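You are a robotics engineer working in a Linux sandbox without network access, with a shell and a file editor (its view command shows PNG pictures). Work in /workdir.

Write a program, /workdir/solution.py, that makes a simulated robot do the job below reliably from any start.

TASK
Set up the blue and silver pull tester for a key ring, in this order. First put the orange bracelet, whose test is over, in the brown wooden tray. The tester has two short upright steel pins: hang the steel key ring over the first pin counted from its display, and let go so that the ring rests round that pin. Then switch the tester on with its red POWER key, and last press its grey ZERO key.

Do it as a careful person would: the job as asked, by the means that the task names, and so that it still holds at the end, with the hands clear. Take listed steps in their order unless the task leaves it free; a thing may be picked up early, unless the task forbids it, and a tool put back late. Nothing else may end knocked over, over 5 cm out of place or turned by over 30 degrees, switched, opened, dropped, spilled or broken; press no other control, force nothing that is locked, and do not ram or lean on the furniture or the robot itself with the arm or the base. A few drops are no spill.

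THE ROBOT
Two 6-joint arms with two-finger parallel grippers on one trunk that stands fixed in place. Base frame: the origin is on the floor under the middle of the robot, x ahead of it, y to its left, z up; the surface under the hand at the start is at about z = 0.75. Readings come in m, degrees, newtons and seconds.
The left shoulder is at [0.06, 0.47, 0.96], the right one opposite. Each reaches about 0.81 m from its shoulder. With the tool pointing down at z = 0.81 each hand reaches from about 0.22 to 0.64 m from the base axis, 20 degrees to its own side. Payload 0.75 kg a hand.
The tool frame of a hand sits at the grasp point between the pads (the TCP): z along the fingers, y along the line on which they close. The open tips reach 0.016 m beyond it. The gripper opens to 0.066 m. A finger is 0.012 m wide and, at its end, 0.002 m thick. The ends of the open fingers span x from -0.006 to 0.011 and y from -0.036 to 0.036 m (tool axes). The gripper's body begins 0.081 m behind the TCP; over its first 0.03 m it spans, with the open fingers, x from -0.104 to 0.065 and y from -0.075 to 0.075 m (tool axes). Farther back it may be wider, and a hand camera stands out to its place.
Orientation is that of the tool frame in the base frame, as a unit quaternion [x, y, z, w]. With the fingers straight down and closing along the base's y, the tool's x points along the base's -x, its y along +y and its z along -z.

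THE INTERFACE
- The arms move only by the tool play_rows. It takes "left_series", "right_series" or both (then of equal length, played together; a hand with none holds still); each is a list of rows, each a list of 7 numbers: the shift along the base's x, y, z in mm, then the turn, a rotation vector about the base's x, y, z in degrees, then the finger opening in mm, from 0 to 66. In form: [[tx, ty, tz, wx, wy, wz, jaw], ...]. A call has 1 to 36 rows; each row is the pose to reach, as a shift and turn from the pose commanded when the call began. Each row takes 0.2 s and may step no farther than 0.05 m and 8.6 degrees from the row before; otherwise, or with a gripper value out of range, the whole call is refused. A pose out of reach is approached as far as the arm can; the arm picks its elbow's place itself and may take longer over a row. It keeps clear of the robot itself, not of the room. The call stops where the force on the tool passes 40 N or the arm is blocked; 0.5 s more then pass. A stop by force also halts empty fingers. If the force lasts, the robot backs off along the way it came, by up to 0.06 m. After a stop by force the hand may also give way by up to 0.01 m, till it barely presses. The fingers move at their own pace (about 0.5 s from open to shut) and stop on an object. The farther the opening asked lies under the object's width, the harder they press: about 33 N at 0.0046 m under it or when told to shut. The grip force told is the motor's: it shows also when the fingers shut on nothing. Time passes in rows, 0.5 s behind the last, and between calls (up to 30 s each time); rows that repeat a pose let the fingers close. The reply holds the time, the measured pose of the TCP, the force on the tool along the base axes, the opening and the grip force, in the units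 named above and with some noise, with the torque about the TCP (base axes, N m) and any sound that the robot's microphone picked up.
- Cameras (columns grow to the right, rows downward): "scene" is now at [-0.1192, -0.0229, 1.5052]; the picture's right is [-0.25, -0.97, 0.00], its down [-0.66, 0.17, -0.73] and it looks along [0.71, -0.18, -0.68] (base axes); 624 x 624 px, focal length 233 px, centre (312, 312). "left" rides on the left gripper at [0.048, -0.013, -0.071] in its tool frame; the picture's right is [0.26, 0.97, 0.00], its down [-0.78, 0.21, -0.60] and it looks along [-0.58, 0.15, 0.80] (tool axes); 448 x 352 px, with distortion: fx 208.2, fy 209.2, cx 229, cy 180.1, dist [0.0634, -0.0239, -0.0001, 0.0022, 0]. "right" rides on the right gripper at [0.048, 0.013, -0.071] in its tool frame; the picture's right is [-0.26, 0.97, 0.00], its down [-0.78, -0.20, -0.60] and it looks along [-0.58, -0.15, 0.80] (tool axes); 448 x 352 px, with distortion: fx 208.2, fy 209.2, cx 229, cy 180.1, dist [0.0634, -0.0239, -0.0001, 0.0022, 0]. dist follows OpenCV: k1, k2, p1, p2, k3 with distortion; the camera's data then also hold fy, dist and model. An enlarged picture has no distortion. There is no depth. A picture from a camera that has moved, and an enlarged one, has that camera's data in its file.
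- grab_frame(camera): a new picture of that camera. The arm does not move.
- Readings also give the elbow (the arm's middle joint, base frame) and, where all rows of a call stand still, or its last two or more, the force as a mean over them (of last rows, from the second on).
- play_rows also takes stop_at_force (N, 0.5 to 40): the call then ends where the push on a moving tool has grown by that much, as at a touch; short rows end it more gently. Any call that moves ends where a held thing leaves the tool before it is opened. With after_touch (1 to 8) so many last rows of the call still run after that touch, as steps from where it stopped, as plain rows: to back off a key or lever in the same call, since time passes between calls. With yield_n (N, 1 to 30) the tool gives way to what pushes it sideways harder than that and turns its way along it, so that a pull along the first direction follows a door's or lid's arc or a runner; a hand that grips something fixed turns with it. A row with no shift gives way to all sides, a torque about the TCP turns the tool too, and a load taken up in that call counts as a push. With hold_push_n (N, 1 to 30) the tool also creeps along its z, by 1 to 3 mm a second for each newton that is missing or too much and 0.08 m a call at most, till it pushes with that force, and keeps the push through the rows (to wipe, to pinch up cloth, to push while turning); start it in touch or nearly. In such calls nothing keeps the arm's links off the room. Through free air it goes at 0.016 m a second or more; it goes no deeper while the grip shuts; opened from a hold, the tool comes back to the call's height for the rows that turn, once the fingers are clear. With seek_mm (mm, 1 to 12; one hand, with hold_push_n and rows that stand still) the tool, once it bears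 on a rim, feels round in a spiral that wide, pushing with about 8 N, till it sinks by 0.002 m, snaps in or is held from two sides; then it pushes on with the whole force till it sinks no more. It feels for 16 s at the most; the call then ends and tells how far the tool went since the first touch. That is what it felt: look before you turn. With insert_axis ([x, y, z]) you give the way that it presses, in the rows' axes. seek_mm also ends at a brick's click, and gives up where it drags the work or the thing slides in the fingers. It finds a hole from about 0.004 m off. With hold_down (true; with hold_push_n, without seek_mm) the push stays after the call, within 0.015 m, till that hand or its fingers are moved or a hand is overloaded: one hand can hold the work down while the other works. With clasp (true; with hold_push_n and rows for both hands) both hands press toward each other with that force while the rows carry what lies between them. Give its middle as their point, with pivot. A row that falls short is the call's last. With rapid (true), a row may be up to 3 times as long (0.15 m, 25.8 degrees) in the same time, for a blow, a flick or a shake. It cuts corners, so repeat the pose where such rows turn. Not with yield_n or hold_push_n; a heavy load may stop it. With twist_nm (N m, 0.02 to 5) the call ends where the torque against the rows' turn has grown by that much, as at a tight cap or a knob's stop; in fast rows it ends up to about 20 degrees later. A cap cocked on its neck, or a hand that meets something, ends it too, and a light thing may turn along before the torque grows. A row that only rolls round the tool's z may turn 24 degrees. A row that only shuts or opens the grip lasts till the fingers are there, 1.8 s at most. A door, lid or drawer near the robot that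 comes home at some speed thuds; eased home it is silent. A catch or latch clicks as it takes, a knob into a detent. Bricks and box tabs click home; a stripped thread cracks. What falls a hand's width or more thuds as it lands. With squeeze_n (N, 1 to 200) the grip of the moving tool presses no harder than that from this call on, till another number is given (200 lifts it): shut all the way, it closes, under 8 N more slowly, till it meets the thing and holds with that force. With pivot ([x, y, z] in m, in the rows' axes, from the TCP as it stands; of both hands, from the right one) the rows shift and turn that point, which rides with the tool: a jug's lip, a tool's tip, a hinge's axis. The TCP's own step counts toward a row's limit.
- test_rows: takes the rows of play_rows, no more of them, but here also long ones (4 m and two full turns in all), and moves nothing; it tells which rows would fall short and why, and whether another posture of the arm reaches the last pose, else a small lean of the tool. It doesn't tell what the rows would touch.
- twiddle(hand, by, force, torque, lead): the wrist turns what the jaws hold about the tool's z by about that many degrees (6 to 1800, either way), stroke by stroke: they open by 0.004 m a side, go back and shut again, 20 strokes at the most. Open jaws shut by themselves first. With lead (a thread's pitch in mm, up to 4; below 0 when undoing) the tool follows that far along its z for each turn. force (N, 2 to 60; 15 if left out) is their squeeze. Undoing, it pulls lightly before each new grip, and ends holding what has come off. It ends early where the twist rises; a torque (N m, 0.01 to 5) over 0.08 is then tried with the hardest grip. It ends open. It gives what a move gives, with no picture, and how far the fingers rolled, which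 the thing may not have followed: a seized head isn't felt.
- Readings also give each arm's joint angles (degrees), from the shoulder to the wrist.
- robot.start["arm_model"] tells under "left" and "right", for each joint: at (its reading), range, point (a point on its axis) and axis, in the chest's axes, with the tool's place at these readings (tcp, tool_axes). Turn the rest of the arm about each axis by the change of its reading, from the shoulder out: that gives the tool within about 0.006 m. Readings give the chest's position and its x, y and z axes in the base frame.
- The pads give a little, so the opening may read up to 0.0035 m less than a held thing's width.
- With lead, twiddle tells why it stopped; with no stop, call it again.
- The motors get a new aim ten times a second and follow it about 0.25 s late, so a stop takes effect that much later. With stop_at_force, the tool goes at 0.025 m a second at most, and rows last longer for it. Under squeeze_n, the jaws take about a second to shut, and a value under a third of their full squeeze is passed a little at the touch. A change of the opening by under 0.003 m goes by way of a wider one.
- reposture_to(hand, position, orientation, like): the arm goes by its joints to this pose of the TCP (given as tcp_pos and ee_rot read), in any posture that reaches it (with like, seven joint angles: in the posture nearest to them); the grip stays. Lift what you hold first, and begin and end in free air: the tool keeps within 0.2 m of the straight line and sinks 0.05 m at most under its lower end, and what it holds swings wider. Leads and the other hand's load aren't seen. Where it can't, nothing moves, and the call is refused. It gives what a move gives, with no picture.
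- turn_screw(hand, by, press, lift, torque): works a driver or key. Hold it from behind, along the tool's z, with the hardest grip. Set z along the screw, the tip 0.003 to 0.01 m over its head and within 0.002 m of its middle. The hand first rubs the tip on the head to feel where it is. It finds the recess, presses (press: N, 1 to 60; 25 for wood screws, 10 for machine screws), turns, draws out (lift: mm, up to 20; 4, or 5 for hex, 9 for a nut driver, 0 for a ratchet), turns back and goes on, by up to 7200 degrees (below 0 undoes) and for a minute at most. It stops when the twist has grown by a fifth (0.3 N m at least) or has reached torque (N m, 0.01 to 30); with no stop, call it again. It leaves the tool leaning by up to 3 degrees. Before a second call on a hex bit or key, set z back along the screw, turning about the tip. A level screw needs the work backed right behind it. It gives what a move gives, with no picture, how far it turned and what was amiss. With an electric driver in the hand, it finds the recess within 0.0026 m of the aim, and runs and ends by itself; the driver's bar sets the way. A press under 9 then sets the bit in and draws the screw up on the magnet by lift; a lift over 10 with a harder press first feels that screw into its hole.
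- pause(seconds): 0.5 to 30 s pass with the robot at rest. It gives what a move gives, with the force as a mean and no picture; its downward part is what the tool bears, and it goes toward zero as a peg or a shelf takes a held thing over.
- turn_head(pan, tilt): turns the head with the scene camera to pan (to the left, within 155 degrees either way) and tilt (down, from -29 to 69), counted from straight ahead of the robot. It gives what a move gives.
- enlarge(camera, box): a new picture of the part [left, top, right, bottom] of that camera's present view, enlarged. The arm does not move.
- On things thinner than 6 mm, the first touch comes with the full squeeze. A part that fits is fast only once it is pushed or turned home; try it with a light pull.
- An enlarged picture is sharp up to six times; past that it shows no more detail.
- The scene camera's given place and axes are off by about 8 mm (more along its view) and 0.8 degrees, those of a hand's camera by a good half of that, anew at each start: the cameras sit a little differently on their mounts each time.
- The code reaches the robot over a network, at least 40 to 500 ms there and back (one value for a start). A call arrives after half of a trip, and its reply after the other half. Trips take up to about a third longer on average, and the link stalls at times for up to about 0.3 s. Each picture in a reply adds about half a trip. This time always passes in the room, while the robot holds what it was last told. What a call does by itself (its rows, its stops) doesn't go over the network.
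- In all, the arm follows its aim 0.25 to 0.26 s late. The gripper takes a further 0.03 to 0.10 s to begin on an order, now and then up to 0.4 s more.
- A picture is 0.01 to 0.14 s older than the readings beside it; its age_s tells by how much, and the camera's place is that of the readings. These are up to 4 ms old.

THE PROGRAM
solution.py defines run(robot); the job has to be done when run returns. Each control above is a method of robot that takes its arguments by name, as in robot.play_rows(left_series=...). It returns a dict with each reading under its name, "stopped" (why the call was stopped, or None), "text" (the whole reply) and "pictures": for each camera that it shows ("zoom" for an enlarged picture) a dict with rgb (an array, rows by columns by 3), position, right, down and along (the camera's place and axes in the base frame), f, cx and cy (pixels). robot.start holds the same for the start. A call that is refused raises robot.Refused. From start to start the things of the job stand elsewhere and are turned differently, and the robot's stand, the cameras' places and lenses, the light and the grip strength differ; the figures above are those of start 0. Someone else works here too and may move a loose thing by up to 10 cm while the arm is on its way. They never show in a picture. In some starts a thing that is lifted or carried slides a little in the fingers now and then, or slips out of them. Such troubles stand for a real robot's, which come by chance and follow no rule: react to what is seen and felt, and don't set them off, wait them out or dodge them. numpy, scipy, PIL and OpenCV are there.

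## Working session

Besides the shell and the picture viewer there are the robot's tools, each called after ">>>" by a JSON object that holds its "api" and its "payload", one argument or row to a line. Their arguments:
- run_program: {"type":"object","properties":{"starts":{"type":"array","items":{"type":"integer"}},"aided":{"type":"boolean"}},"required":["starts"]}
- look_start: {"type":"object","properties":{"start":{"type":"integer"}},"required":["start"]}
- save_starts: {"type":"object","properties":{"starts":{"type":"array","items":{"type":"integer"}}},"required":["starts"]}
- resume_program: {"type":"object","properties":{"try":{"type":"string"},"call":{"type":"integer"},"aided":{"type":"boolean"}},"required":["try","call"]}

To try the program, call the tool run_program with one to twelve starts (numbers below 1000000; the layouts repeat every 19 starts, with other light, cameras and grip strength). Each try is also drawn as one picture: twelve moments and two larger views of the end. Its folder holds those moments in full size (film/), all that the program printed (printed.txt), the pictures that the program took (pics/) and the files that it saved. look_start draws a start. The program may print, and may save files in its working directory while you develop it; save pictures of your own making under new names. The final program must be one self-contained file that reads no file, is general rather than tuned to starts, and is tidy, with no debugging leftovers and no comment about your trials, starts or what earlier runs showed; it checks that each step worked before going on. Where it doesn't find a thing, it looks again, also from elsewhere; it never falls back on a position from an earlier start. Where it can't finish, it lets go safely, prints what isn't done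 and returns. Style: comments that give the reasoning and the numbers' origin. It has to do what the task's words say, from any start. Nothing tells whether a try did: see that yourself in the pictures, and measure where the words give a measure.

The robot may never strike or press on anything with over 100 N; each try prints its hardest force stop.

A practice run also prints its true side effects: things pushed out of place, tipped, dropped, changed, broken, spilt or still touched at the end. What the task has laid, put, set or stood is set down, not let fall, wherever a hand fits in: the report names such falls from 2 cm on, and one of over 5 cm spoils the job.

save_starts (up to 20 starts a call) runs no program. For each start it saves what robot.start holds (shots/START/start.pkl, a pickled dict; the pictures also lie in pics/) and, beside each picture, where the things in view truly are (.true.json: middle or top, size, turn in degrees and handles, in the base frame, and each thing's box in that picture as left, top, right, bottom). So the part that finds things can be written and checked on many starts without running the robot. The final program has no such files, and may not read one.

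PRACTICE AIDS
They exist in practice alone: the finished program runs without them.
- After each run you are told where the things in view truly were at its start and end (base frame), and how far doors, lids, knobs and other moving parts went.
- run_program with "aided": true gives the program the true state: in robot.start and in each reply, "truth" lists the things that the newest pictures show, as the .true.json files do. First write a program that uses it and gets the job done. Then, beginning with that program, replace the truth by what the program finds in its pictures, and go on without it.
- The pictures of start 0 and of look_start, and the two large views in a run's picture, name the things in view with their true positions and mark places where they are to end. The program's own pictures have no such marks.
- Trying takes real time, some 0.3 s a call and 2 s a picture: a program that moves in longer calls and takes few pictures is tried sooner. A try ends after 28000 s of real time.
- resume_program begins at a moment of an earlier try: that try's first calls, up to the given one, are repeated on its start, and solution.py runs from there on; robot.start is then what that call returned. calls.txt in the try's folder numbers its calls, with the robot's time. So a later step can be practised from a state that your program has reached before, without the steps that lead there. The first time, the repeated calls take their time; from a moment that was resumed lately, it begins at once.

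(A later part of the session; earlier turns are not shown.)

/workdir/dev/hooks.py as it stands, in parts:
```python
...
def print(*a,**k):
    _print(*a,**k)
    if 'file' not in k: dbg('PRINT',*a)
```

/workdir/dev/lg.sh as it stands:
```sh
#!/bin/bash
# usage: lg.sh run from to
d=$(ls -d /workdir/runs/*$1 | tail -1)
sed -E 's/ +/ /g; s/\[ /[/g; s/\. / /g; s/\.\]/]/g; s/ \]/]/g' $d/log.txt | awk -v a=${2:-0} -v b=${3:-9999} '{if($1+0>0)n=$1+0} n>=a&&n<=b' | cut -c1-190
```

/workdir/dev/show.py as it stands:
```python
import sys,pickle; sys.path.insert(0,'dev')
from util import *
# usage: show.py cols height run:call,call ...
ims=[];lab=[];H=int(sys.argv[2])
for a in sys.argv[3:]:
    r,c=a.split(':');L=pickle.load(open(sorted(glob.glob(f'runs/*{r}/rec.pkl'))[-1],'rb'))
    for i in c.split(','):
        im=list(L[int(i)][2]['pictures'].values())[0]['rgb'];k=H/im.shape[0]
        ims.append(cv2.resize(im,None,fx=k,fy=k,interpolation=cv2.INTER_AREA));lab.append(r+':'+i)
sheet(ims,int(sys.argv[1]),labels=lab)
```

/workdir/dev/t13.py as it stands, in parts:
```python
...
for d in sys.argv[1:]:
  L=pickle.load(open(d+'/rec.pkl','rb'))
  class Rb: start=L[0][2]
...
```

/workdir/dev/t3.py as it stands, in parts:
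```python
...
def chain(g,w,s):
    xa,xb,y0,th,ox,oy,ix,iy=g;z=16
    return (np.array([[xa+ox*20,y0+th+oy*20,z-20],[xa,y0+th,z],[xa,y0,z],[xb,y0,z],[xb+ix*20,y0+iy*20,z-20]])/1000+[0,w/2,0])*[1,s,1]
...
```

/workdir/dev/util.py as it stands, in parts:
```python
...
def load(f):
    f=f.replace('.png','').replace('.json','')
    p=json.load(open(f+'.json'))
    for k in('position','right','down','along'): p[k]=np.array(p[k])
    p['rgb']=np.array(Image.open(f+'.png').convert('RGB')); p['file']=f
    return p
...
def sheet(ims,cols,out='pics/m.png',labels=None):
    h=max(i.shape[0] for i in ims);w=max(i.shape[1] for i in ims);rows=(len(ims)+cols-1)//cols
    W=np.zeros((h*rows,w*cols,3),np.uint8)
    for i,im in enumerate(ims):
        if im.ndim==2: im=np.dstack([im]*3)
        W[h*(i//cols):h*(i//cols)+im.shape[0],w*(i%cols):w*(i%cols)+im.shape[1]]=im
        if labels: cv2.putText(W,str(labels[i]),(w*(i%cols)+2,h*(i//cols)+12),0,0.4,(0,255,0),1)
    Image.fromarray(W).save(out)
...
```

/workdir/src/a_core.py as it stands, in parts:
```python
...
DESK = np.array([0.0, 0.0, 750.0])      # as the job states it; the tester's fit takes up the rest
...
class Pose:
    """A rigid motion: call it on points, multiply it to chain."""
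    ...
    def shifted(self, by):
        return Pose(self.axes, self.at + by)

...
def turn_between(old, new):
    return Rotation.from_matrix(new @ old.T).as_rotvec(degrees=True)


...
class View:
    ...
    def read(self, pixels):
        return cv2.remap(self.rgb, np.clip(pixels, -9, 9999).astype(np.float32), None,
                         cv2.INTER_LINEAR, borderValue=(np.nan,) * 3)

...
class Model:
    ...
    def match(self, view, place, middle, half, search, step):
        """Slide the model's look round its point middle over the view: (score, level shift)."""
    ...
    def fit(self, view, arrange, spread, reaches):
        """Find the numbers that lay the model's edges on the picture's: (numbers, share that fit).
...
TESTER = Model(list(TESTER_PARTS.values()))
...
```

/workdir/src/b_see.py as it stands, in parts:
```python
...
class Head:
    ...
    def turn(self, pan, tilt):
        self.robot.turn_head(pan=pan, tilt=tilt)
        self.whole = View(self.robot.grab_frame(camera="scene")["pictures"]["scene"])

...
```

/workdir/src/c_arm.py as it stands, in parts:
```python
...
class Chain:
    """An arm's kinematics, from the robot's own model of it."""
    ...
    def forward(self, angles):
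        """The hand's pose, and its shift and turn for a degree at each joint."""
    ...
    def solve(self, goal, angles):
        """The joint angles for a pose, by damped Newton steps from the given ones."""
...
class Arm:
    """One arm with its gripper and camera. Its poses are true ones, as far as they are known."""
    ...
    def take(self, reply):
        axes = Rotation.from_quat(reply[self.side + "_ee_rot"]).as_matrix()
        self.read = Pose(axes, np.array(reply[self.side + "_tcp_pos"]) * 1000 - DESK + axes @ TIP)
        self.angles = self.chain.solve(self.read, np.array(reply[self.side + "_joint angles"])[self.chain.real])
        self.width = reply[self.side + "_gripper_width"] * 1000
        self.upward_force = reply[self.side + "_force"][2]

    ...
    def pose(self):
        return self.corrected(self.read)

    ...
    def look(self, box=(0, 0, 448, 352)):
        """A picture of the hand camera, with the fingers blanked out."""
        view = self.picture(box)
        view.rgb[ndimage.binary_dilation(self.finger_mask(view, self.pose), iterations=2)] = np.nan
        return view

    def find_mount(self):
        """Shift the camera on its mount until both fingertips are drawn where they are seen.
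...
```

>>> {"api": "run_program", "payload": {
  "starts": [0,8,17,4],
  "aided": true
}}

```text
start 0: the program ran to its end; ended at 121 s after 78 calls; force stops 0; side effects: none; picture: runs/010_start0/film.png
truly, at the start (base frame, m): orange bracelet middle [0.328, -0.331, 0.759], turned -5.0 degrees; wooden tray top [0.665, -0.38, 0.754], turned -90.0 degrees; large key ring middle [0.367, 0.013, 0.752], turned 179.0 degrees; tester pins top [0.475, -0.02, 0.768], turned -90.0 degrees; tester power key middle [0.451, 0.102, 0.798], slid to -0.0 (shut 0.0, open 0.002); tester zero key middle [0.451, 0.07, 0.798], slid to -0.0 (shut 0.0, open 0.002); tester slide middle [0.475, -0.103, 0.789], slid to -0.0 (shut 0.0, open 0.045); counter clear key middle [0.456, -0.264, 0.787], slid to -0.0 (shut 0.0, open 0.002); counter add key middle [0.456, -0.296, 0.787], slid to -0.0 (shut 0.0, open 0.002); tally counter middle [0.47, -0.28, 0.767], turned -90.0 degrees; fuser plunger middle [0.55, 0.23, 0.886], slid to -0.0 (shut 0.0, open 0.022); jig slider middle [0.635, -0.1, 0.783], slid to 0.0 (shut 0.0, open 0.08); blue zip pull middle [0.435, 0.288, 0.754], turned -85.0 degrees; black buckle middle [0.478, -0.416, 0.754], turned -20.0 degrees; bracelet jig middle [0.635, -0.08, 0.784], turned -90.0 degrees; cord end fuser middle [0.55, 0.3, 0.813], turned -90.0 degrees
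truly, at the end (base frame, m): orange bracelet middle [0.328, -0.331, 0.759], turned -5.0 degrees; wooden tray top [0.665, -0.38, 0.754], turned -90.0 degrees; large key ring middle [0.367, 0.013, 0.752], turned 179.0 degrees; tester pins top [0.475, -0.02, 0.768], turned -90.0 degrees; tester power key middle [0.451, 0.102, 0.798], slid to -0.0 (shut 0.0, open 0.002); tester zero key middle [0.451, 0.07, 0.798], slid to -0.0 (shut 0.0, open 0.002); order card middle [0.26, 0.6, 0.75], turned -86.0 degrees; rubber stamp middle [0.45, 0.54, 0.789], turned -80.0 degrees; ink pad middle [0.38, 0.68, 0.757], turned -90.0 degrees; black buckle tongue middle [0.472, -0.432, 0.754], turned -20.0 degrees; red bead middle [0.635, 0.597, 0.897], turned -90.0 degrees; red bead middle [0.631, 0.619, 0.897], turned -90.0 degrees; length of olive paracord middle [0.428, -0.743, 0.752]; black buckle middle [0.478, -0.416, 0.754], turned -20.0 degrees; length of olive paracord middle [0.48, -0.704, 0.752]; length of olive paracord middle [0.416, -0.763, 0.752]
truly, parts that move: tester power key slides from 0 (shut) to 2 (open) mm: -0 at the start, -0 to -0 on the way, -0 at the end; tester zero key slides from 0 (shut) to 2 (open) mm: -0 at the start, -0 to -0 on the way, -0 at the end; tester slide slides from 0 (shut) to 45 (open) mm: -0 at the start, -0 to -0 on the way, -0 at the end; counter clear key slides from 0 (shut) to 2 (open) mm: -0 at the start, -0 to -0 on the way, -0 at the end; counter add key slides from 0 (shut) to 2 (open) mm: -0 at the start, -0 to -0 on the way, -0 at the end; fuser plunger slides from 0 (shut) to 22 (open) mm: -0 at the start, -0 to -0 on the way, -0 at the end; jig slider slides from 0 (shut) to 80 (open) mm: 0 at the start, 0 to 0 on the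 way, 0 at the end; fuser power key slides from 0 (shut) to 2 (open) mm: -0 at the start, -0 to -0 on the way, -0 at the end

start 8: the program ran to its end; ended at 101 s after 74 calls; force stops 0; side effects: none; picture: runs/010_start8/film.png
truly, at the start (base frame, m): orange bracelet middle [0.274, -0.168, 0.759], turned -44.0 degrees; wooden tray top [0.665, -0.23, 0.754], turned -90.0 degrees; large key ring middle [0.335, 0.251, 0.752], turned 4.0 degrees; tester pins top [0.475, 0.13, 0.768], turned -90.0 degrees; tester power key middle [0.451, 0.252, 0.798], slid to -0.0 (shut 0.0, open 0.002); tester zero key middle [0.451, 0.22, 0.798], slid to -0.0 (shut 0.0, open 0.002); fuser plunger middle [0.55, 0.38, 0.886], slid to -0.0 (shut 0.0, open 0.022); blue zip pull middle [0.435, 0.438, 0.754], turned -85.0 degrees; counter clear key middle [0.456, -0.114, 0.787], slid to -0.0 (shut 0.0, open 0.002); counter add key middle [0.456, -0.146, 0.787], slid to -0.0 (shut 0.0, open 0.002); cord end fuser middle [0.55, 0.45, 0.813], turned -90.0 degrees; fuser power key middle [0.52, 0.525, 0.792], slid to -0.0 (shut 0.0, open 0.002); tester slide middle [0.475, 0.047, 0.789], slid to -0.0 (shut 0.0, open 0.045); tally counter middle [0.47, -0.13, 0.767], turned -90.0 degrees; black buckle middle [0.478, -0.266, 0.754], turned -20.0 degrees; black buckle tongue middle [0.472, -0.282, 0.754], turned -20.0 degrees
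truly, at the end (base frame, m): orange bracelet middle [0.274, -0.168, 0.759], turned -44.0 degrees; wooden tray top [0.665, -0.23, 0.754], turned -90.0 degrees; large key ring middle [0.335, 0.251, 0.752], turned 4.0 degrees; tester pins top [0.475, 0.13, 0.768], turned -90.0 degrees; tester power key middle [0.451, 0.252, 0.798], slid to -0.0 (shut 0.0, open 0.002); tester zero key middle [0.451, 0.22, 0.798], slid to -0.0 (shut 0.0, open 0.002); length of olive paracord middle [0.416, -0.613, 0.752]; length of olive paracord middle [0.428, -0.593, 0.752]; rubber stamp middle [0.45, 0.69, 0.789], turned -80.0 degrees; fuser power key middle [0.52, 0.525, 0.792], slid to -0.0 (shut 0.0, open 0.002); fuser plunger middle [0.55, 0.38, 0.886], slid to -0.0 (shut 0.0, open 0.022); blue zip pull middle [0.435, 0.438, 0.754], turned -85.0 degrees; lighter button middle [0.298, -0.736, 0.755], slid to -0.0 (shut 0.0, open 0.004); length of olive paracord middle [0.48, -0.554, 0.752]; order card middle [0.26, 0.75, 0.75], turned -86.0 degrees; yellow lighter middle [0.263, -0.745, 0.756], turned -177.0 degrees
truly, parts that move: tester power key slides from 0 (shut) to 2 (open) mm: -0 at the start, -0 to -0 on the way, -0 at the end; tester zero key slides from 0 (shut) to 2 (open) mm: -0 at the start, -0 to -0 on the way, -0 at the end; fuser plunger slides from 0 (shut) to 22 (open) mm: -0 at the start, -0 to -0 on the way, -0 at the end; counter clear key slides from 0 (shut) to 2 (open) mm: -0 at the start, -0 to -0 on the way, -0 at the end; counter add key slides from 0 (shut) to 2 (open) mm: -0 at the start, -0 to -0 on the way, -0 at the end; fuser power key slides from 0 (shut) to 2 (open) mm: -0 at the start, -0 to -0 on the way, -0 at the end; tester slide slides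 from 0 (shut) to 45 (open) mm: -0 at the start, -0 to -0 on the way, -0 at the end; jig slider slides from 0 (shut) to 80 (open) mm: 0 at the start, 0 to 0 on the way, 0 at the end

start 17: the program ran to its end; ended at 134 s after 74 calls; force stops 0; side effects: none; picture: runs/010_start17/film.png
truly, at the start (base frame, m): orange bracelet middle [0.352, -0.083, 0.759], turned -144.0 degrees; wooden tray top [0.715, -0.28, 0.754], turned -90.0 degrees; large key ring middle [0.222, 0.029, 0.752], turned -35.0 degrees; tester pins top [0.525, 0.08, 0.768], turned -90.0 degrees; tester power key middle [0.501, 0.202, 0.798], slid to -0.0 (shut 0.0, open 0.002); tester zero key middle [0.501, 0.17, 0.798], slid to -0.0 (shut 0.0, open 0.002); tester slide middle [0.525, -0.003, 0.789], slid to -0.0 (shut 0.0, open 0.045); counter clear key middle [0.506, -0.164, 0.787], slid to -0.0 (shut 0.0, open 0.002); counter add key middle [0.506, -0.196, 0.787], slid to -0.0 (shut 0.0, open 0.002); fuser plunger middle [0.6, 0.33, 0.886], slid to -0.0 (shut 0.0, open 0.022); tally counter middle [0.52, -0.18, 0.767], turned -90.0 degrees; blue zip pull middle [0.485, 0.388, 0.754], turned -85.0 degrees
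truly, at the end (base frame, m): orange bracelet middle [0.352, -0.083, 0.759], turned -144.0 degrees; wooden tray top [0.715, -0.28, 0.754], turned -90.0 degrees; large key ring middle [0.222, 0.029, 0.752], turned -35.0 degrees; tester pins top [0.525, 0.08, 0.768], turned -90.0 degrees; tester power key middle [0.501, 0.202, 0.798], slid to -0.0 (shut 0.0, open 0.002); tester zero key middle [0.501, 0.17, 0.798], slid to -0.0 (shut 0.0, open 0.002); order card middle [0.31, 0.7, 0.75], turned -86.0 degrees; rubber stamp middle [0.5, 0.64, 0.789], turned -80.0 degrees; length of olive paracord middle [0.466, -0.663, 0.752]; length of olive paracord middle [0.478, -0.643, 0.752]; lighter button middle [0.348, -0.786, 0.755], slid to -0.0 (shut 0.0, open 0.004); yellow lighter middle [0.313, -0.795, 0.756], turned -177.0 degrees; length of olive paracord middle [0.53, -0.604, 0.752]; ink pad middle [0.43, 0.78, 0.757], turned -90.0 degrees; fuser power key middle [0.57, 0.475, 0.792], slid to -0.0 (shut 0.0, open 0.002); blue zip pull middle [0.485, 0.388, 0.754], turned -85.0 degrees
truly, parts that move: tester power key slides from 0 (shut) to 2 (open) mm: -0 at the start, -0 to -0 on the way, -0 at the end; tester zero key slides from 0 (shut) to 2 (open) mm: -0 at the start, -0 to -0 on the way, -0 at the end; tester slide slides from 0 (shut) to 45 (open) mm: -0 at the start, -0 to -0 on the way, -0 at the end; counter clear key slides from 0 (shut) to 2 (open) mm: -0 at the start, -0 to -0 on the way, -0 at the end; counter add key slides from 0 (shut) to 2 (open) mm: -0 at the start, -0 to -0 on the way, -0 at the end; fuser plunger slides from 0 (shut) to 22 (open) mm: -0 at the start, -0 to -0 on the way, -0 at the end; fuser power key slides from 0 (shut)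 to 2 (open) mm: -0 at the start, -0 to -0 on the way, -0 at the end; jig slider slides from 0 (shut) to 80 (open) mm: 0 at the start, 0 to 0 on the way, 0 at the end

start 4: the program ran to its end; ended at 107 s after 80 calls; force stops 0; side effects: none; picture: runs/010_start4/film.png
truly, at the start (base frame, m): orange bracelet middle [0.354, -0.247, 0.759], turned 109.0 degrees; wooden tray top [0.665, -0.28, 0.754], turned -90.0 degrees; large key ring middle [0.242, 0.044, 0.752], turned -35.0 degrees; tester pins top [0.475, 0.08, 0.768], turned -90.0 degrees; tester power key middle [0.451, 0.202, 0.798], slid to -0.0 (shut 0.0, open 0.002); tester zero key middle [0.451, 0.17, 0.798], slid to -0.0 (shut 0.0, open 0.002); fuser plunger middle [0.55, 0.33, 0.886], slid to -0.0 (shut 0.0, open 0.022); blue zip pull middle [0.435, 0.388, 0.754], turned -85.0 degrees; tester slide middle [0.475, -0.003, 0.789], slid to -0.0 (shut 0.0, open 0.045); cord end fuser middle [0.55, 0.4, 0.813], turned -90.0 degrees; counter clear key middle [0.456, -0.164, 0.787], slid to -0.0 (shut 0.0, open 0.002); counter add key middle [0.456, -0.196, 0.787], slid to -0.0 (shut 0.0, open 0.002); fuser power key middle [0.52, 0.475, 0.792], slid to -0.0 (shut 0.0, open 0.002); tally counter middle [0.47, -0.18, 0.767], turned -90.0 degrees; bracelet jig middle [0.635, 0.02, 0.784], turned -90.0 degrees; jig slider middle [0.635, 0.0, 0.783], slid to 0.0 (shut 0.0, open 0.08)
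truly, at the end (base frame, m): orange bracelet middle [0.354, -0.247, 0.759], turned 109.0 degrees; wooden tray top [0.665, -0.28, 0.754], turned -90.0 degrees; large key ring middle [0.242, 0.044, 0.752], turned -35.0 degrees; tester pins top [0.475, 0.08, 0.768], turned -90.0 degrees; tester power key middle [0.451, 0.202, 0.798], slid to -0.0 (shut 0.0, open 0.002); tester zero key middle [0.451, 0.17, 0.798], slid to -0.0 (shut 0.0, open 0.002); rubber stamp middle [0.45, 0.64, 0.789], turned -80.0 degrees; length of olive paracord middle [0.428, -0.643, 0.752]; length of olive paracord middle [0.416, -0.663, 0.752]; order card middle [0.26, 0.7, 0.75], turned -86.0 degrees; length of olive paracord middle [0.479, -0.605, 0.752]; fuser power key middle [0.52, 0.475, 0.792], slid to -0.0 (shut 0.0, open 0.002); lighter button middle [0.298, -0.786, 0.755], slid to -0.0 (shut 0.0, open 0.004); yellow lighter middle [0.263, -0.795, 0.756], turned -177.0 degrees; blue zip pull middle [0.435, 0.388, 0.754], turned -85.0 degrees; fuser plunger middle [0.55, 0.33, 0.886], slid to -0.0 (shut 0.0, open 0.022)
truly, parts that move: tester power key slides from 0 (shut) to 2 (open) mm: -0 at the start, -0 to -0 on the way, -0 at the end; tester zero key slides from 0 (shut) to 2 (open) mm: -0 at the start, -0 to -0 on the way, -0 at the end; fuser plunger slides from 0 (shut) to 22 (open) mm: -0 at the start, -0 to -0 on the way, -0 at the end; tester slide slides from 0 (shut) to 45 (open) mm: -0 at the start, -0 to -0 on the way, -0 at the end; counter clear key slides from 0 (shut) to 2 (open) mm: -0 at the start, -0 to -0 on the way, -0 at the end; counter add key slides from 0 (shut) to 2 (open) mm: -0 at the start, -0 to -0 on the way, -0 at the end; fuser power key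 slides from 0 (shut) to 2 (open) mm: -0 at the start, -0 to -0 on the way, -0 at the end; jig slider slides from 0 (shut) to 80 (open) mm: 0 at the start, 0 to 0 on the way, 0 at the end
```

```bash
cd /workdir && cat > dev/t14.py <<'E'
import pickle,sys,glob
for f in('a_core','b_see','c_arm'): exec(open(f'src/{f}.py').read())
np.set_printoptions(suppress=True,precision=1,linewidth=200)
OUT={}
for d in sorted(glob.glob('runs/010_*')):
    L=pickle.load(open(d+'/rec.pkl','rb'))
    class Rb:
        start=L[0][2]
        def enlarge(**k): return Rb.o
    t=[x for _,_,o in L for x in o.get('truth',[]) if x['name']=='tester pins'][0]
    tester=Pose(np.eye(3),np.array(t['top'])*1000-DESK+[0,13,-18])
    for side in('right','left'):
        a=Arm(Rb,side);R=[];dq=np.zeros(6);Js=[];Es=[]
        for i,(n,k,o) in enumerate(L):
            if side+'_tcp_pos' in o: a.take(o)
            if n=='enlarge' and k['camera']==side:
                Rb.o=o
                if k['box'][0]: a.find_mount();continue
                J=a.chain.forward(a.angles)[1];best=None
                for e in (J@dq,Es[0] if Es else np.zeros(6)):
                  for m in (0,1):
                    a.error=Pose(turn(e[3:]),e[:3]);v=a.look();pose=a.pose
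                    if m: pose=pose.shifted(-TESTER.match(v,tester,np.array([0,-20,20]),150,60,3)[1])
                    cor=lambda n:Pose(turn(n[3:])@pose.axes,pose.at+n[:3])
                    nn,sh=TESTER.fit(v,lambda n:(cor(n)*a.mount,tester),np.repeat([20.,5],3),(12,10,8,6,4,3,2,2))
                    if best is None or sh>best[0]: best=(sh,np.r_[cor(nn).at-a.read.at,turn_between(a.read.axes,cor(nn).axes)])
                if best[0]>.8:
                    W=np.array([1,1,1,4,4,4.]);Js.append(J*W[:,None]);Es.append(best[1]);A=np.vstack(Js);dq=np.linalg.solve(A.T@A+np.eye(6),A.T@(np.array(Es)*W).ravel())
                    R.append((a.angles,best[1],best[0],i))
                if d.endswith('17'): print(side,i,'%.2f'%best[0],a.angles.round().astype(int),best[1])
        OUT[d,side]=(a.chain.__dict__|{'tip':(a.chain.tip.axes,a.chain.tip.at)},R)
        res=np.array([e-a.chain.forward(q)[1]@dq for q,e,_,_ in R]);E=np.array([e for _,e,_,_ in R])
        print(d,side,len(R),'dq',dq,'rms',res.std(0),'const rms',E.std(0))
pickle.dump(OUT,open('dev/err.pkl','wb'))
E
python3 dev/t14.py | sed -E 's/ +/ /g; s/\[ /[/g'
```

```text
runs/010_start0 right 15 dq [-1.5 0.3 -1.7 3.3 3.3 -2.1] rms [1.3 1.9 4. 0.6 1.3 0.4] const rms [2.4 1.9 3.7 1.1 1.6 0.7]
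runs/010_start0 left 16 dq [-1.6 0. -0.8 3.1 2.6 -1.4] rms [1.5 1.2 1.3 0.8 0.4 0.5] const rms [1.9 3.7 2.1 0.5 0.5 0.6]
right 10 0.91 [46 41 55 5 75 -24] [-4.5 8.4 4.6 3.4 -1.1 1.8]
right 12 0.91 [57 37 71 -16 62 44] [-11. 11.2 11.4 3. 1.9 2.3]
right 14 0.85 [61 30 88 -39 41 66] [-11.5 8.5 3.9 1.7 1.6 2.6]
right 16 0.88 [45 35 70 0 78 -8] [-5.1 9.6 2.7 3.6 -0.4 1.5]
right 18 0.89 [44 26 90 2 48 -11] [-3.9 7.1 8.5 2.7 -1.3 0.9]
right 20 0.86 [42 18 108 16 20 -25] [-1.1 -0. 14.8 1.4 -1.8 -0.4]
right 22 0.94 [37 39 63 -1 81 -46] [-4.1 6.4 9.1 2.5 -1.1 1.8]
right 24 0.84 [32 33 78 15 60 -57] [1.4 4.3 7.5 2.5 -1.9 0.6]
right 26 0.81 [26 27 92 40 49 -81] [4.6 -2. 8.7 1. -2.9 -1.2]
right 28 0.90 [49 24 84 -2 75 -19] [-8.1 10.2 8. 3. 0.3 1.3]
right 30 0.94 [47 16 99 7 50 -26] [-3.6 7.9 9.5 2.8 -1. 0.8]
right 32 0.87 [43 9 116 32 27 -50] [0.4 0.2 12.1 1.2 -2.6 -1.1]
runs/010_start17 right 12 dq [0.2 -1.9 2. 2. -2.9 -1.9] rms [1.9 2.7 3.1 0.3 0.5 0.2] const rms [4.6 4.2 3.3 0.8 1.4 1.2]
left 37 0.92 [29 30 85 4 57 -19] [0.9 -3.6 1.1 3.3 -1.9 -0.7]
left 39 0.94 [46 38 67 2 76 91] [3.2 -4. 2. 3.4 -1.9 0.1]
left 41 0.95 [52 38 70 -15 75 101] [3.5 -6.5 5.5 2.7 -2.4 0. ]
left 43 0.92 [58 40 68 -31 80 111] [3.8 -10.4 9.6 1.8 -2.8 -0.1]
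left 45 0.91 [42 26 89 5 66 47] [1.9 -0.9 1.4 2.9 -2.1 -0.8]
left 47 0.91 [47 19 100 -14 50 61] [1.7 -3.2 7.3 1.3 -1.7 -1.6]
left 49 0.88 [55 17 109 -42 42 90] [0.5 -11.5 8.1 1.1 -1.8 -1.3]
left 51 0.95 [32 24 91 5 66 -8] [1.8 -2.5 2.7 3.6 -1.7 -0.4]
left 53 0.91 [31 17 106 9 41 -13] [-1.6 -4.2 2.3 2.6 -1.5 -1. ]
left 55 0.89 [31 10 121 31 16 -35] [-4.7 -5.9 3.9 1.7 -0.1 -1.8]
left 57 0.92 [27 28 84 5 69 -49] [1.8 -1.5 1.6 3.4 -1.7 -0.6]
left 59 0.92 [22 23 94 22 54 -63] [-1.3 -1.6 -1.2 3.2 -0.5 -0.8]
left 61 0.91 [16 20 105 48 46 -88] [-6. -2.6 -3.1 2.9 0.4 -1.2]
left 63 0.94 [25 26 77 5 78 -81] [2.4 -1.3 2.1 3.4 -1.2 -0.1]
left 65 0.93 [20 26 80 22 74 -90] [-1.2 0.1 -2.2 3.6 -0.9 -0.2]
left 67 0.91 [13 27 85 40 75 -104] [-4.8 -0.9 -5.8 3.7 0.1 -0.6]
left 69 0.91 [33 12 101 3 67 -53] [3. -2.8 7.2 3.5 -1.1 -0.3]
left 71 0.89 [27 8 109 23 55 -68] [-2.4 -2. 2.3 3.5 -0.7 -0.3]
left 73 0.88 [19 5 119 48 50 -95] [-7.4 -2.4 -0.7 3.4 0.3 -0.8]
runs/010_start17 left 19 dq [1.6 0.2 -0.8 -3.7 0.5 2.6] rms [1. 1.9 1.5 0.3 0.5 0.4] const rms [3.4 3. 3.9 0.8 0.9 0.5]
runs/010_start4 right 16 dq [0.6 -1.5 1.5 0.3 -2.6 2.6] rms [1.1 2.5 2.9 0.3 0.5 0.2] const rms [3. 3.5 2.9 0.9 0.9 0.8]
runs/010_start4 left 18 dq [0.7 -0. -0.4 -1.8 0.5 -0.9] rms [0.9 1.4 1.1 0.7 0.4 0.4] const rms [1.9 1.5 1.9 0.7 0.4 0.3]
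runs/010_start8 right 12 dq [-0.8 -0.4 -0.2 2.2 1. -1.7] rms [1.3 1.1 2.7 0.3 0.6 0.3] const rms [1.9 1.5 2.8 1. 1. 0.6]
runs/010_start8 left 18 dq [-0.4 -0.8 0.7 1.6 -0.9 -0.8] rms [0.6 1.1 1.5 0.2 0.2 0.2] const rms [2.2 1.8 2.1 0.3 0.8 0.5]
```

```bash
cd /workdir && cat > dev/t15.py <<'E'
import pickle,sys,glob
for f in('a_core','b_see','c_arm'): exec(open(f'src/{f}.py').read())
np.set_printoptions(suppress=True,precision=1,linewidth=200)
D=pickle.load(open('dev/err.pkl','rb'))
SP=np.array([1,1,1.2,2.5,2.5,2.2,8,8,1]);NO=np.array([1.5,1.5,2,.4,.4,.4])
def H(c,q): return np.c_[c.forward(q)[1],np.eye(6)[:,:3]]
def est(c,R):
    A=np.vstack([H(c,q)/NO[:,None] for q,e,_,_ in R]+[np.diag(1/SP)]);b=np.r_[np.ravel([e/NO for _,e,_,_ in R]),np.zeros(9)]
    return np.linalg.lstsq(A,b)[0]
for (d,side),(cd,R) in D.items():
    c=Chain.__new__(Chain);c.__dict__=cd;c.tip=Pose(*cd['tip'])
    q=np.array([35,22,130,75,28,-125.]) if side=='right' else np.array([62,25,105,18,55,-90.])
    full=H(c,q)@est(c,R);far=max(R,key=lambda r:r[0][3])
    print(d[-7:],side,'full',full,'const',R[0][1]-full,'one',H(c,q)@est(c,R[:1])-full,'two',H(c,q)@est(c,[R[0],far])-full)
E
python3 dev/t15.py | sed -E 's/ +/ /g; s/\[ /[/g'
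```

```text
_start0 right full [9.7 6.5 10.8 3.1 1.1 -1.5] const [-7.5 -11.8 -8.1 -2.1 3.1 1.8] one [3.3 -3.3 -3.2 -0.1 0.3 -0.4] two [1.4 -2.5 -2. -0.1 0.3 -0.3]
_start0 left full [1.1 8.7 7.4 0.5 3.3 1.5] const [-0. -4.1 -4.3 -1.3 0.2 -0.9] one [0.3 -4.7 -1.6 -0.3 0.1 -0.4] two [0.3 -1.6 -1.4 -0.1 0.1 -0.2]
start17 right full [2.7 -5.4 3.7 -0.6 -2.7 -1.4] const [-7.3 13.8 0.9 4. 1.6 3.2] one [2.2 0.3 -3.3 0.1 0.1 0.5] two [1.6 -3.9 -3.6 -0.4 0. 0.1]
start17 left full [2.5 -2.5 0.5 1.8 -2.3 -1.4] const [-1.6 -1.1 0.6 1.4 0.5 0.7] one [0.4 -1.4 -2. -0.1 -0.5 -0.4] two [-0.2 0.1 -0.7 -0.1 -0.5 0.2]
_start4 right full [-0.6 -3.8 1.6 -1.1 -0.7 -3.2] const [-2.1 11.1 1.5 3.6 -0.5 1. ] one [2.5 -1. -2.8 -0. -0. 0.1] two [1.7 -2.8 -2.8 -0.3 0.1 -0. ]
_start4 left full [0.5 3.8 1.4 0.7 -1.1 -2.8] const [-0.5 -4.3 0.3 1.1 0.6 0. ] one [0.4 -3.5 -0.4 -0.1 0.2 -0.3] two [1.1 -0.2 -1.2 -0. -0.2 -0. ]
_start8 right full [3.4 1.6 6.5 1.3 -0.4 -1.1] const [-3.1 -1.8 -3.7 -0.2 1.9 2. ] one [3.6 -0.4 -2.8 -0. 0.3 0.5] two [1.8 -1.8 -2.5 -0.2 -0.2 0.1]
_start8 left full [-1.2 -4.2 3.4 -1.6 0.4 0.9] const [1.3 2. -0.9 0.3 -1. -0.4] one [-0.7 0.9 -1.3 0.4 -0.4 -0.1] two [-0.7 0.7 -0.9 0.1 -0.4 0.1]
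```

```bash
cd /workdir && for s in 1 0 8 17; do dev/lg.sh 009_start$s 55 | grep -E -B1 "find ring|grip|touch_down|SOUND" | grep -vE "^--|move r|touch_down" | sed -E 's/q \[[^]]*\]//; s/\] \[[^]]*\] Fz/] Fz/' | cut -c1-120 | tail -19 | head -15; echo; done
```

```text
58 find bracelet 0.92 [747.8 -247.2 4] err [1 -0.7]
61 find ring 0.85 [259.5 126 0] err [-0.5 0.3]
62 find ring 0.94 [259.5 125.5 0] err [-0.5 -0.2]
70 move l [256.1 134.8 41.7] err [0.7 0.1 0.5] Fz 2.6 w 45.9  obj [9.7 -0.1 -40.2] tilt 0
71 find ring 0.73 [262.5 129 0] err [2.5 3.3]
79 move l [262.8 128.1 2.4] err [1.2 -0.5 1.5] Fz 15.4 w 46.2  obj [0.3 -4.5 -1.9] tilt 0
81 grip (0,) w 27.9 [265.9 128.2 4.1] Fz 11.2 obj [1.1 -1.4 -2.1] tilt 0
84 move l [424 101.6 40] err [-2.7 -0.4 -2.4] Fz 2.5 w 27.9  obj [-0.5 -0.1 -2.6] tilt 1
85 find ring 0.55 [421.7 101.2 34.1] err [0.8 -0.4]
104 move l [528.4 98.6 19.6] err [0.1 0.2 1.4] Fz 5.9 w 27.9  obj [-1.5 1 -1] tilt 0
106 grip (41,) w 40.1 [526.1 97.7 21.2] Fz 10.4 obj [-1.9 3.6 -1.2] tilt 0
121 move l [505 205.6 53.8] err [-0.3 1.1 -0.4] Fz 5.4 w 0.0  
 SOUND 122 click
126 move l [505 205.6 50.2] err [1.2 -0.4 1.4] Fz 10.7 w 0.0  
140 move l [505 173.6 55.6] err [0 -0.5 -0.3] Fz 2.3 w 0.0  

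55 find ring 0.89 [364.5 21 0] err [-1 0.7]
56 find ring 0.98 [365 20.5 0] err [-0.5 0.2]
64 move l [360 34.4 39.9] err [-0.9 0.9 -2.4] Fz 3.5 w 45.9  obj [16.3 1 -35.6] tilt 0
65 find ring 0.73 [362.5 16.5 0] err [-3 -3.8]
71 move l [362.8 15.6 3.3] err [0.1 -0.8 1.9] Fz 11.3 w 46.2  obj [-4.3 4.3 -3.2] tilt 0
73 grip (0,) w 27.5 [362.3 13.4 4.9] Fz 7.4 obj [-4.8 4.1 -2.9] tilt 1
76 move l [368.5 5.3 40] err [0.3 -0.9 6.9] Fz 3.5 w 27.5  obj [-4.5 4.6 -2.9] tilt 1
77 find ring 0.44 [370.3 7.9 43.4] err [-1.2 -2.4]
96 move l [472.1 -1.1 19.4] err [-1.2 1.2 1.4] Fz 8.0 w 27.5  obj [-4.2 1.2 -0.8] tilt 0
98 grip (41,) w 40.5 [472.9 1.1 20.8] Fz 7.8 obj [-3.9 -1.2 -0.8] tilt 0
112 move l [449.4 109.4 55.2] err [-0.1 -0.4 0.9] Fz 4.1 w 0.0  
 SOUND 113 click
118 move l [449.4 109.4 50.8] err [-0.1 0.2 1.3] Fz 6.8 w 0.0  
134 move l [449.4 77.4 52.1] err [0.8 0.4 0.2] Fz 5.3 w 0.0  
 SOUND 135 click

57 find bracelet 0.91 [698 -207.2 4] err [1.6 -0.3]
60 find ring 0.87 [333 250.5 0] err [-0.2 0.3]
61 find ring 0.96 [332 250 0] err [-1.2 -0.2]
69 move l [328.8 258.7 41.8] err [0.1 0.4 -0.3] Fz 5.7 w 46.0  obj [9.8 1 -39.5] tilt 0
70 find ring 0.75 [332 248 0] err [-1.2 -2.2]
77 move l [332.3 247.1 2.2] err [-0.8 0.4 1.4] Fz 16.3 w 46.2  obj [-2 2.4 -1.6] tilt 0
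79 grip (0,) w 27.7 [329.2 245.3 3.5] Fz 13.2 obj [-2 2.8 0.5] tilt 8
82 move l [368.4 147.2 40] err [-1 1.3 -2.4] Fz 2.5 w 27.7  obj [-1.2 1.5 0.4] tilt 8
83 find ring 0.39 [369.5 146 34.1] err [1 -4.2]
104 move l [471.5 147 18.7] err [0.3 -0.7 1.6] Fz 10.9 w 27.6  obj [-1.8 1.4 1.7] tilt 9
106 grip (41,) w 40.9 [471.1 147.6 20.2] Fz 12.6 obj [0.5 1.2 -0.2] tilt 0
121 move l [449.2 251.5 53.4] err [0.2 -0.5 -0.4] Fz 2.6 w 0.0  
 SOUND 122 click
125 move l [449.2 251.5 50.1] err [0.2 -0.4 1.4] Fz 10.4 w 0.0  
141 move l [449.2 219.5 52.1] err [-0.1 -0.2 0.6] Fz 7.2 w 0.0  

56 find ring 0.56 [225 33 0] err [-1.2 0.1]
57 find ring 0.59 [225.5 33 0] err [-0.7 0.1]
74 move l [233.8 38.8 41.6] err [-1.5 1.4 -0.4] Fz 2.8 w 46.1  obj [9.1 2.6 -39.2] tilt 0
75 find ring 0.99 [228 26 0] err [1.8 -6.9]
80 move l [227.2 25.4 7.1] err [-0.2 0.8 2.1] Fz 16.3 w 47.3  obj [-3.2 -6 -7.2] tilt 0
82 grip (0,) w 27.9 [226.6 24.9 9.3] Fz 12.9 obj [-3 -6.5 -7.3] tilt 1
85 move l [424.5 101 40] err [1.5 -3.1 3.7] Fz 3.9 w 27.9  obj [-5.6 -2.3 -4.7] tilt 1
86 find ring 0.57 [424.6 101.4 40.2] err [3 -0.6]
100 move l [531.1 94.1 20.4] err [1.3 -1 0.8] Fz 9.2 w 27.9  obj [-4.7 -0.3 -1.2] tilt 0
102 grip (41,) w 40.3 [530.4 91.9 21.4] Fz 8.9 obj [-5.3 1.9 -1.4] tilt 0
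116 move l [506 204.6 55.1] err [-0.6 0.8 -0.9] Fz 3.9 w 0.0  
 SOUND 117 click
117 move l [506 204.6 52.7] err [2 -1.4 1.4] Fz 4.1 w 0.0  
 SOUND 118 click
121 move l [506 204.6 50.8] err [0.3 -0.4 1.7] Fz 6.1 w 0.0  
```

```bash
cd /workdir && cat > dev/t16.py <<'E'
import sys,pickle; sys.path.insert(0,'dev')
from util import *
ims=[]
for d in sorted(glob.glob('runs/009_*')):
    L=pickle.load(open(d+'/rec.pkl','rb'))
    E=[(i,k,o['pictures']['zoom']['rgb']) for i,(n,k,o) in enumerate(L) if n=='enlarge']
    j=max(j for j,e in enumerate(E) if e[1]['box'][0]==140)
    for e in E[j-2:j+3]:
        im=e[2]
        if im.shape[0]==624: im=im[190:440,200:518]
        ims.append(cv2.resize(im,(300,236),interpolation=cv2.INTER_AREA))
sheet(ims,5)
E
python3 dev/t16.py
```

```text
(no output)
```

View /workdir/pics/m.png

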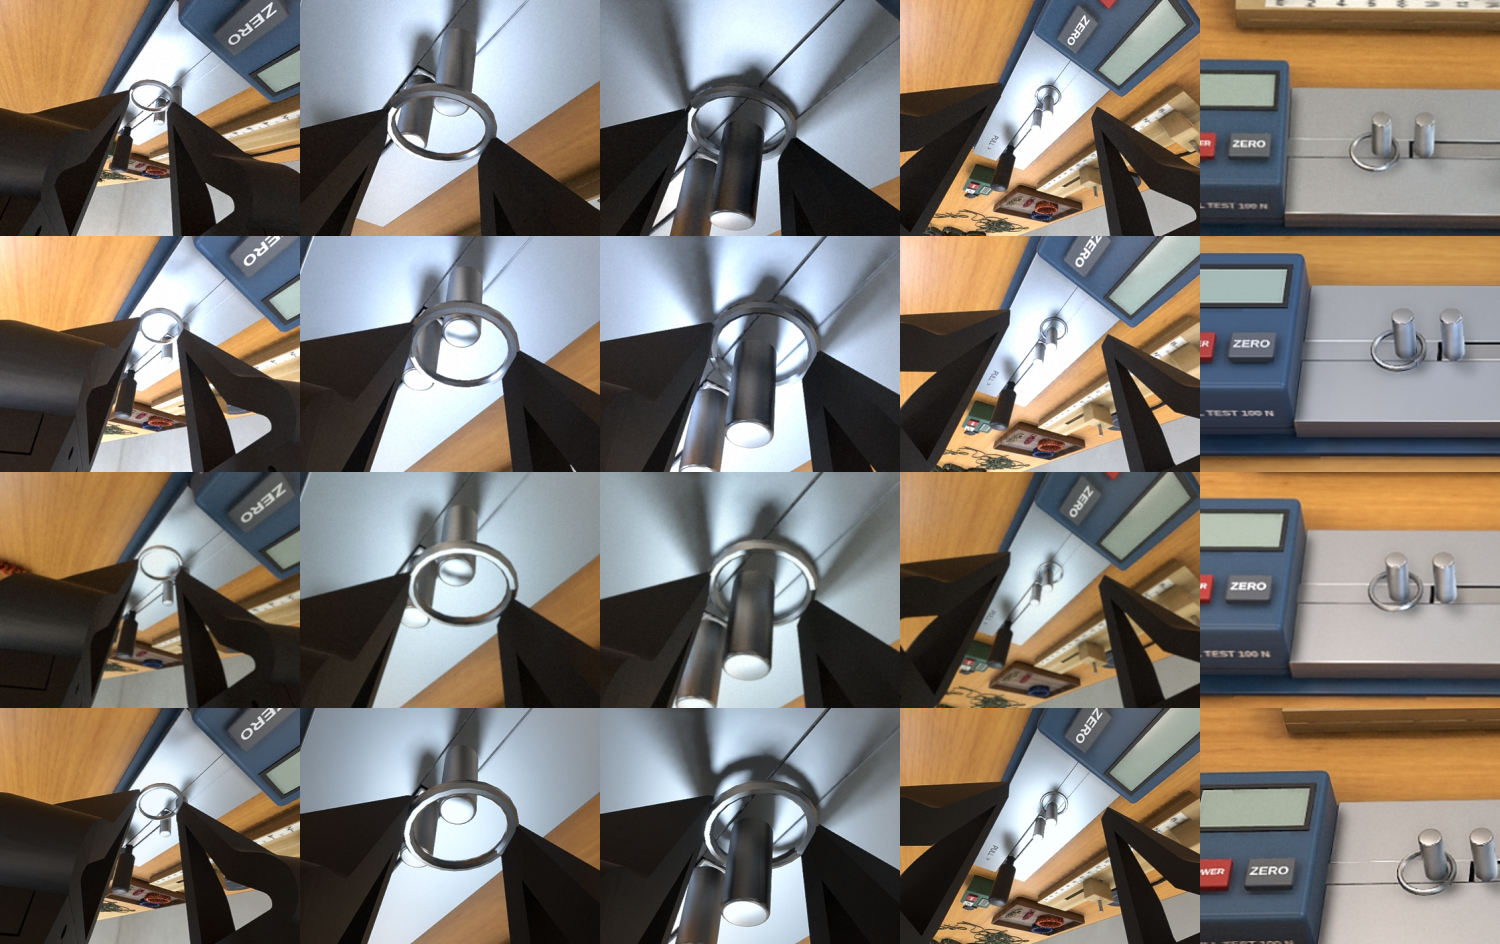

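```bash
cd /workdir && dev/lg.sh 009_start17 112 146 | sed -E 's/q \[[^]]*\]//; s/\] \[[^]]*\] Fz/] Fz/' | cut -c1-90; python3 dev/show.py 2 250 009_start17:125,146
```

```text
112 fit [2.7 0.4 3.9 0.2 0.3 -0] 0.93
112 locate True [5.3 -1 1.3] [2.8 -1.7 -1.1]
113 move l [506 204.6 66] err [-0.5 -0.3 0] Fz 4.5 w 0.0  
114 move l [506 204.6 61] err [-0.3 -1.2 -1] Fz 5.2 w 0.0  
115 move l [506 204.6 56.8] err [1.7 1.5 0.4] Fz 4.4 w 0.0  
116 move l [506 204.6 55.1] err [-0.6 0.8 -0.9] Fz 3.9 w 0.0  
 SOUND 117 click
117 move l [506 204.6 52.7] err [2 -1.4 1.4] Fz 4.1 w 0.0  
 SOUND 118 click
118 move l [506 204.6 52.6] err [0.5 -0.8 0.2] Fz -2.6 w 0.0  
119 move l [506 204.6 51.3] err [0.4 -0.7 1.2] Fz 0.1 w 0.0  
120 move l [506 204.6 51] err [0.3 -0.5 1.3] Fz 7.9 w 0.0  
121 move l [506 204.6 50.8] err [0.3 -0.4 1.7] Fz 6.1 w 0.0  
121 touch_down 0.5172954935872269 [506.3 204.2 52.5]
123 move l [506 204.6 82] err [-3.2 2.5 -8.6] Fz -8.3 w 0.0  
124 move l [492.7 212.5 110] err [0.1 -0.5 1.5] Fz -5.1 w 65.6  
125 fit [0.1 0 0.1 0.1 0.2 -0] 0.94
125 locate True [5.5 -1 1.4] [2.8 -1.4 -1.2]
126 move l [300 560.2 299.9] err [1.4 -3.6 12.4] Fz -7.7 w 65.6  
130 move l [493 181.2 110] err [0.2 5.5 -10.1] Fz 0.9 w 65.6  
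131 fit [0.9 -1.1 -0.1 -0.2 -0.2 -0.1] 0.93
131 locate True [6.4 -2.1 1.3] [2.7 -1.6 -1.3]
132 move l [505.9 172.6 66] err [1.2 1 -0.4] Fz 3.4 w 0.0  
133 move l [505.9 172.6 60.6] err [-1.7 -0.8 -0.9] Fz 5.5 w 0.0  
134 move l [505.9 172.6 56.6] err [0 -0.2 1.2] Fz 4.9 w 0.0  
135 move l [505.9 172.6 55.5] err [1.3 -0.1 1.1] Fz 4.8 w 0.0  
 SOUND 136 click
136 move l [505.9 172.6 54.8] err [-2.5 1.1 -1.8] Fz 4.9 w 0.0  
137 move l [505.9 172.6 51.4] err [0.7 -1.5 1.8] Fz 5.0 w 0.0  
138 move l [505.9 172.6 51.7] err [1.6 -1.6 1.2] Fz 0.8 w 0.0  
139 move l [505.9 172.6 51.4] err [0.4 -0.4 1.4] Fz -0.3 w 0.0  
140 move l [505.9 172.6 51.3] err [0.1 -0.3 1.4] Fz 6.4 w 0.0  
140 touch_down 0.7250246684637247 [506 172.3 52.7]
142 move l [505.9 172.6 82] err [-2.9 4.5 -10] Fz -9.3 w 0.0  
143 move l [493 181.2 110] err [0.3 -3.3 2.4] Fz -4.8 w 65.6  
144 fit [-0.8 0.9 -0.1 0.1 0.1 0.2] 0.94
144 locate True [5.6 -1.2 1.2] [2.8 -1.5 -1.1]
145 move l [300 560.2 299.9] err [0.4 -2.3 13] Fz -8.0 w 65.6  
cpu 5.114397005
```

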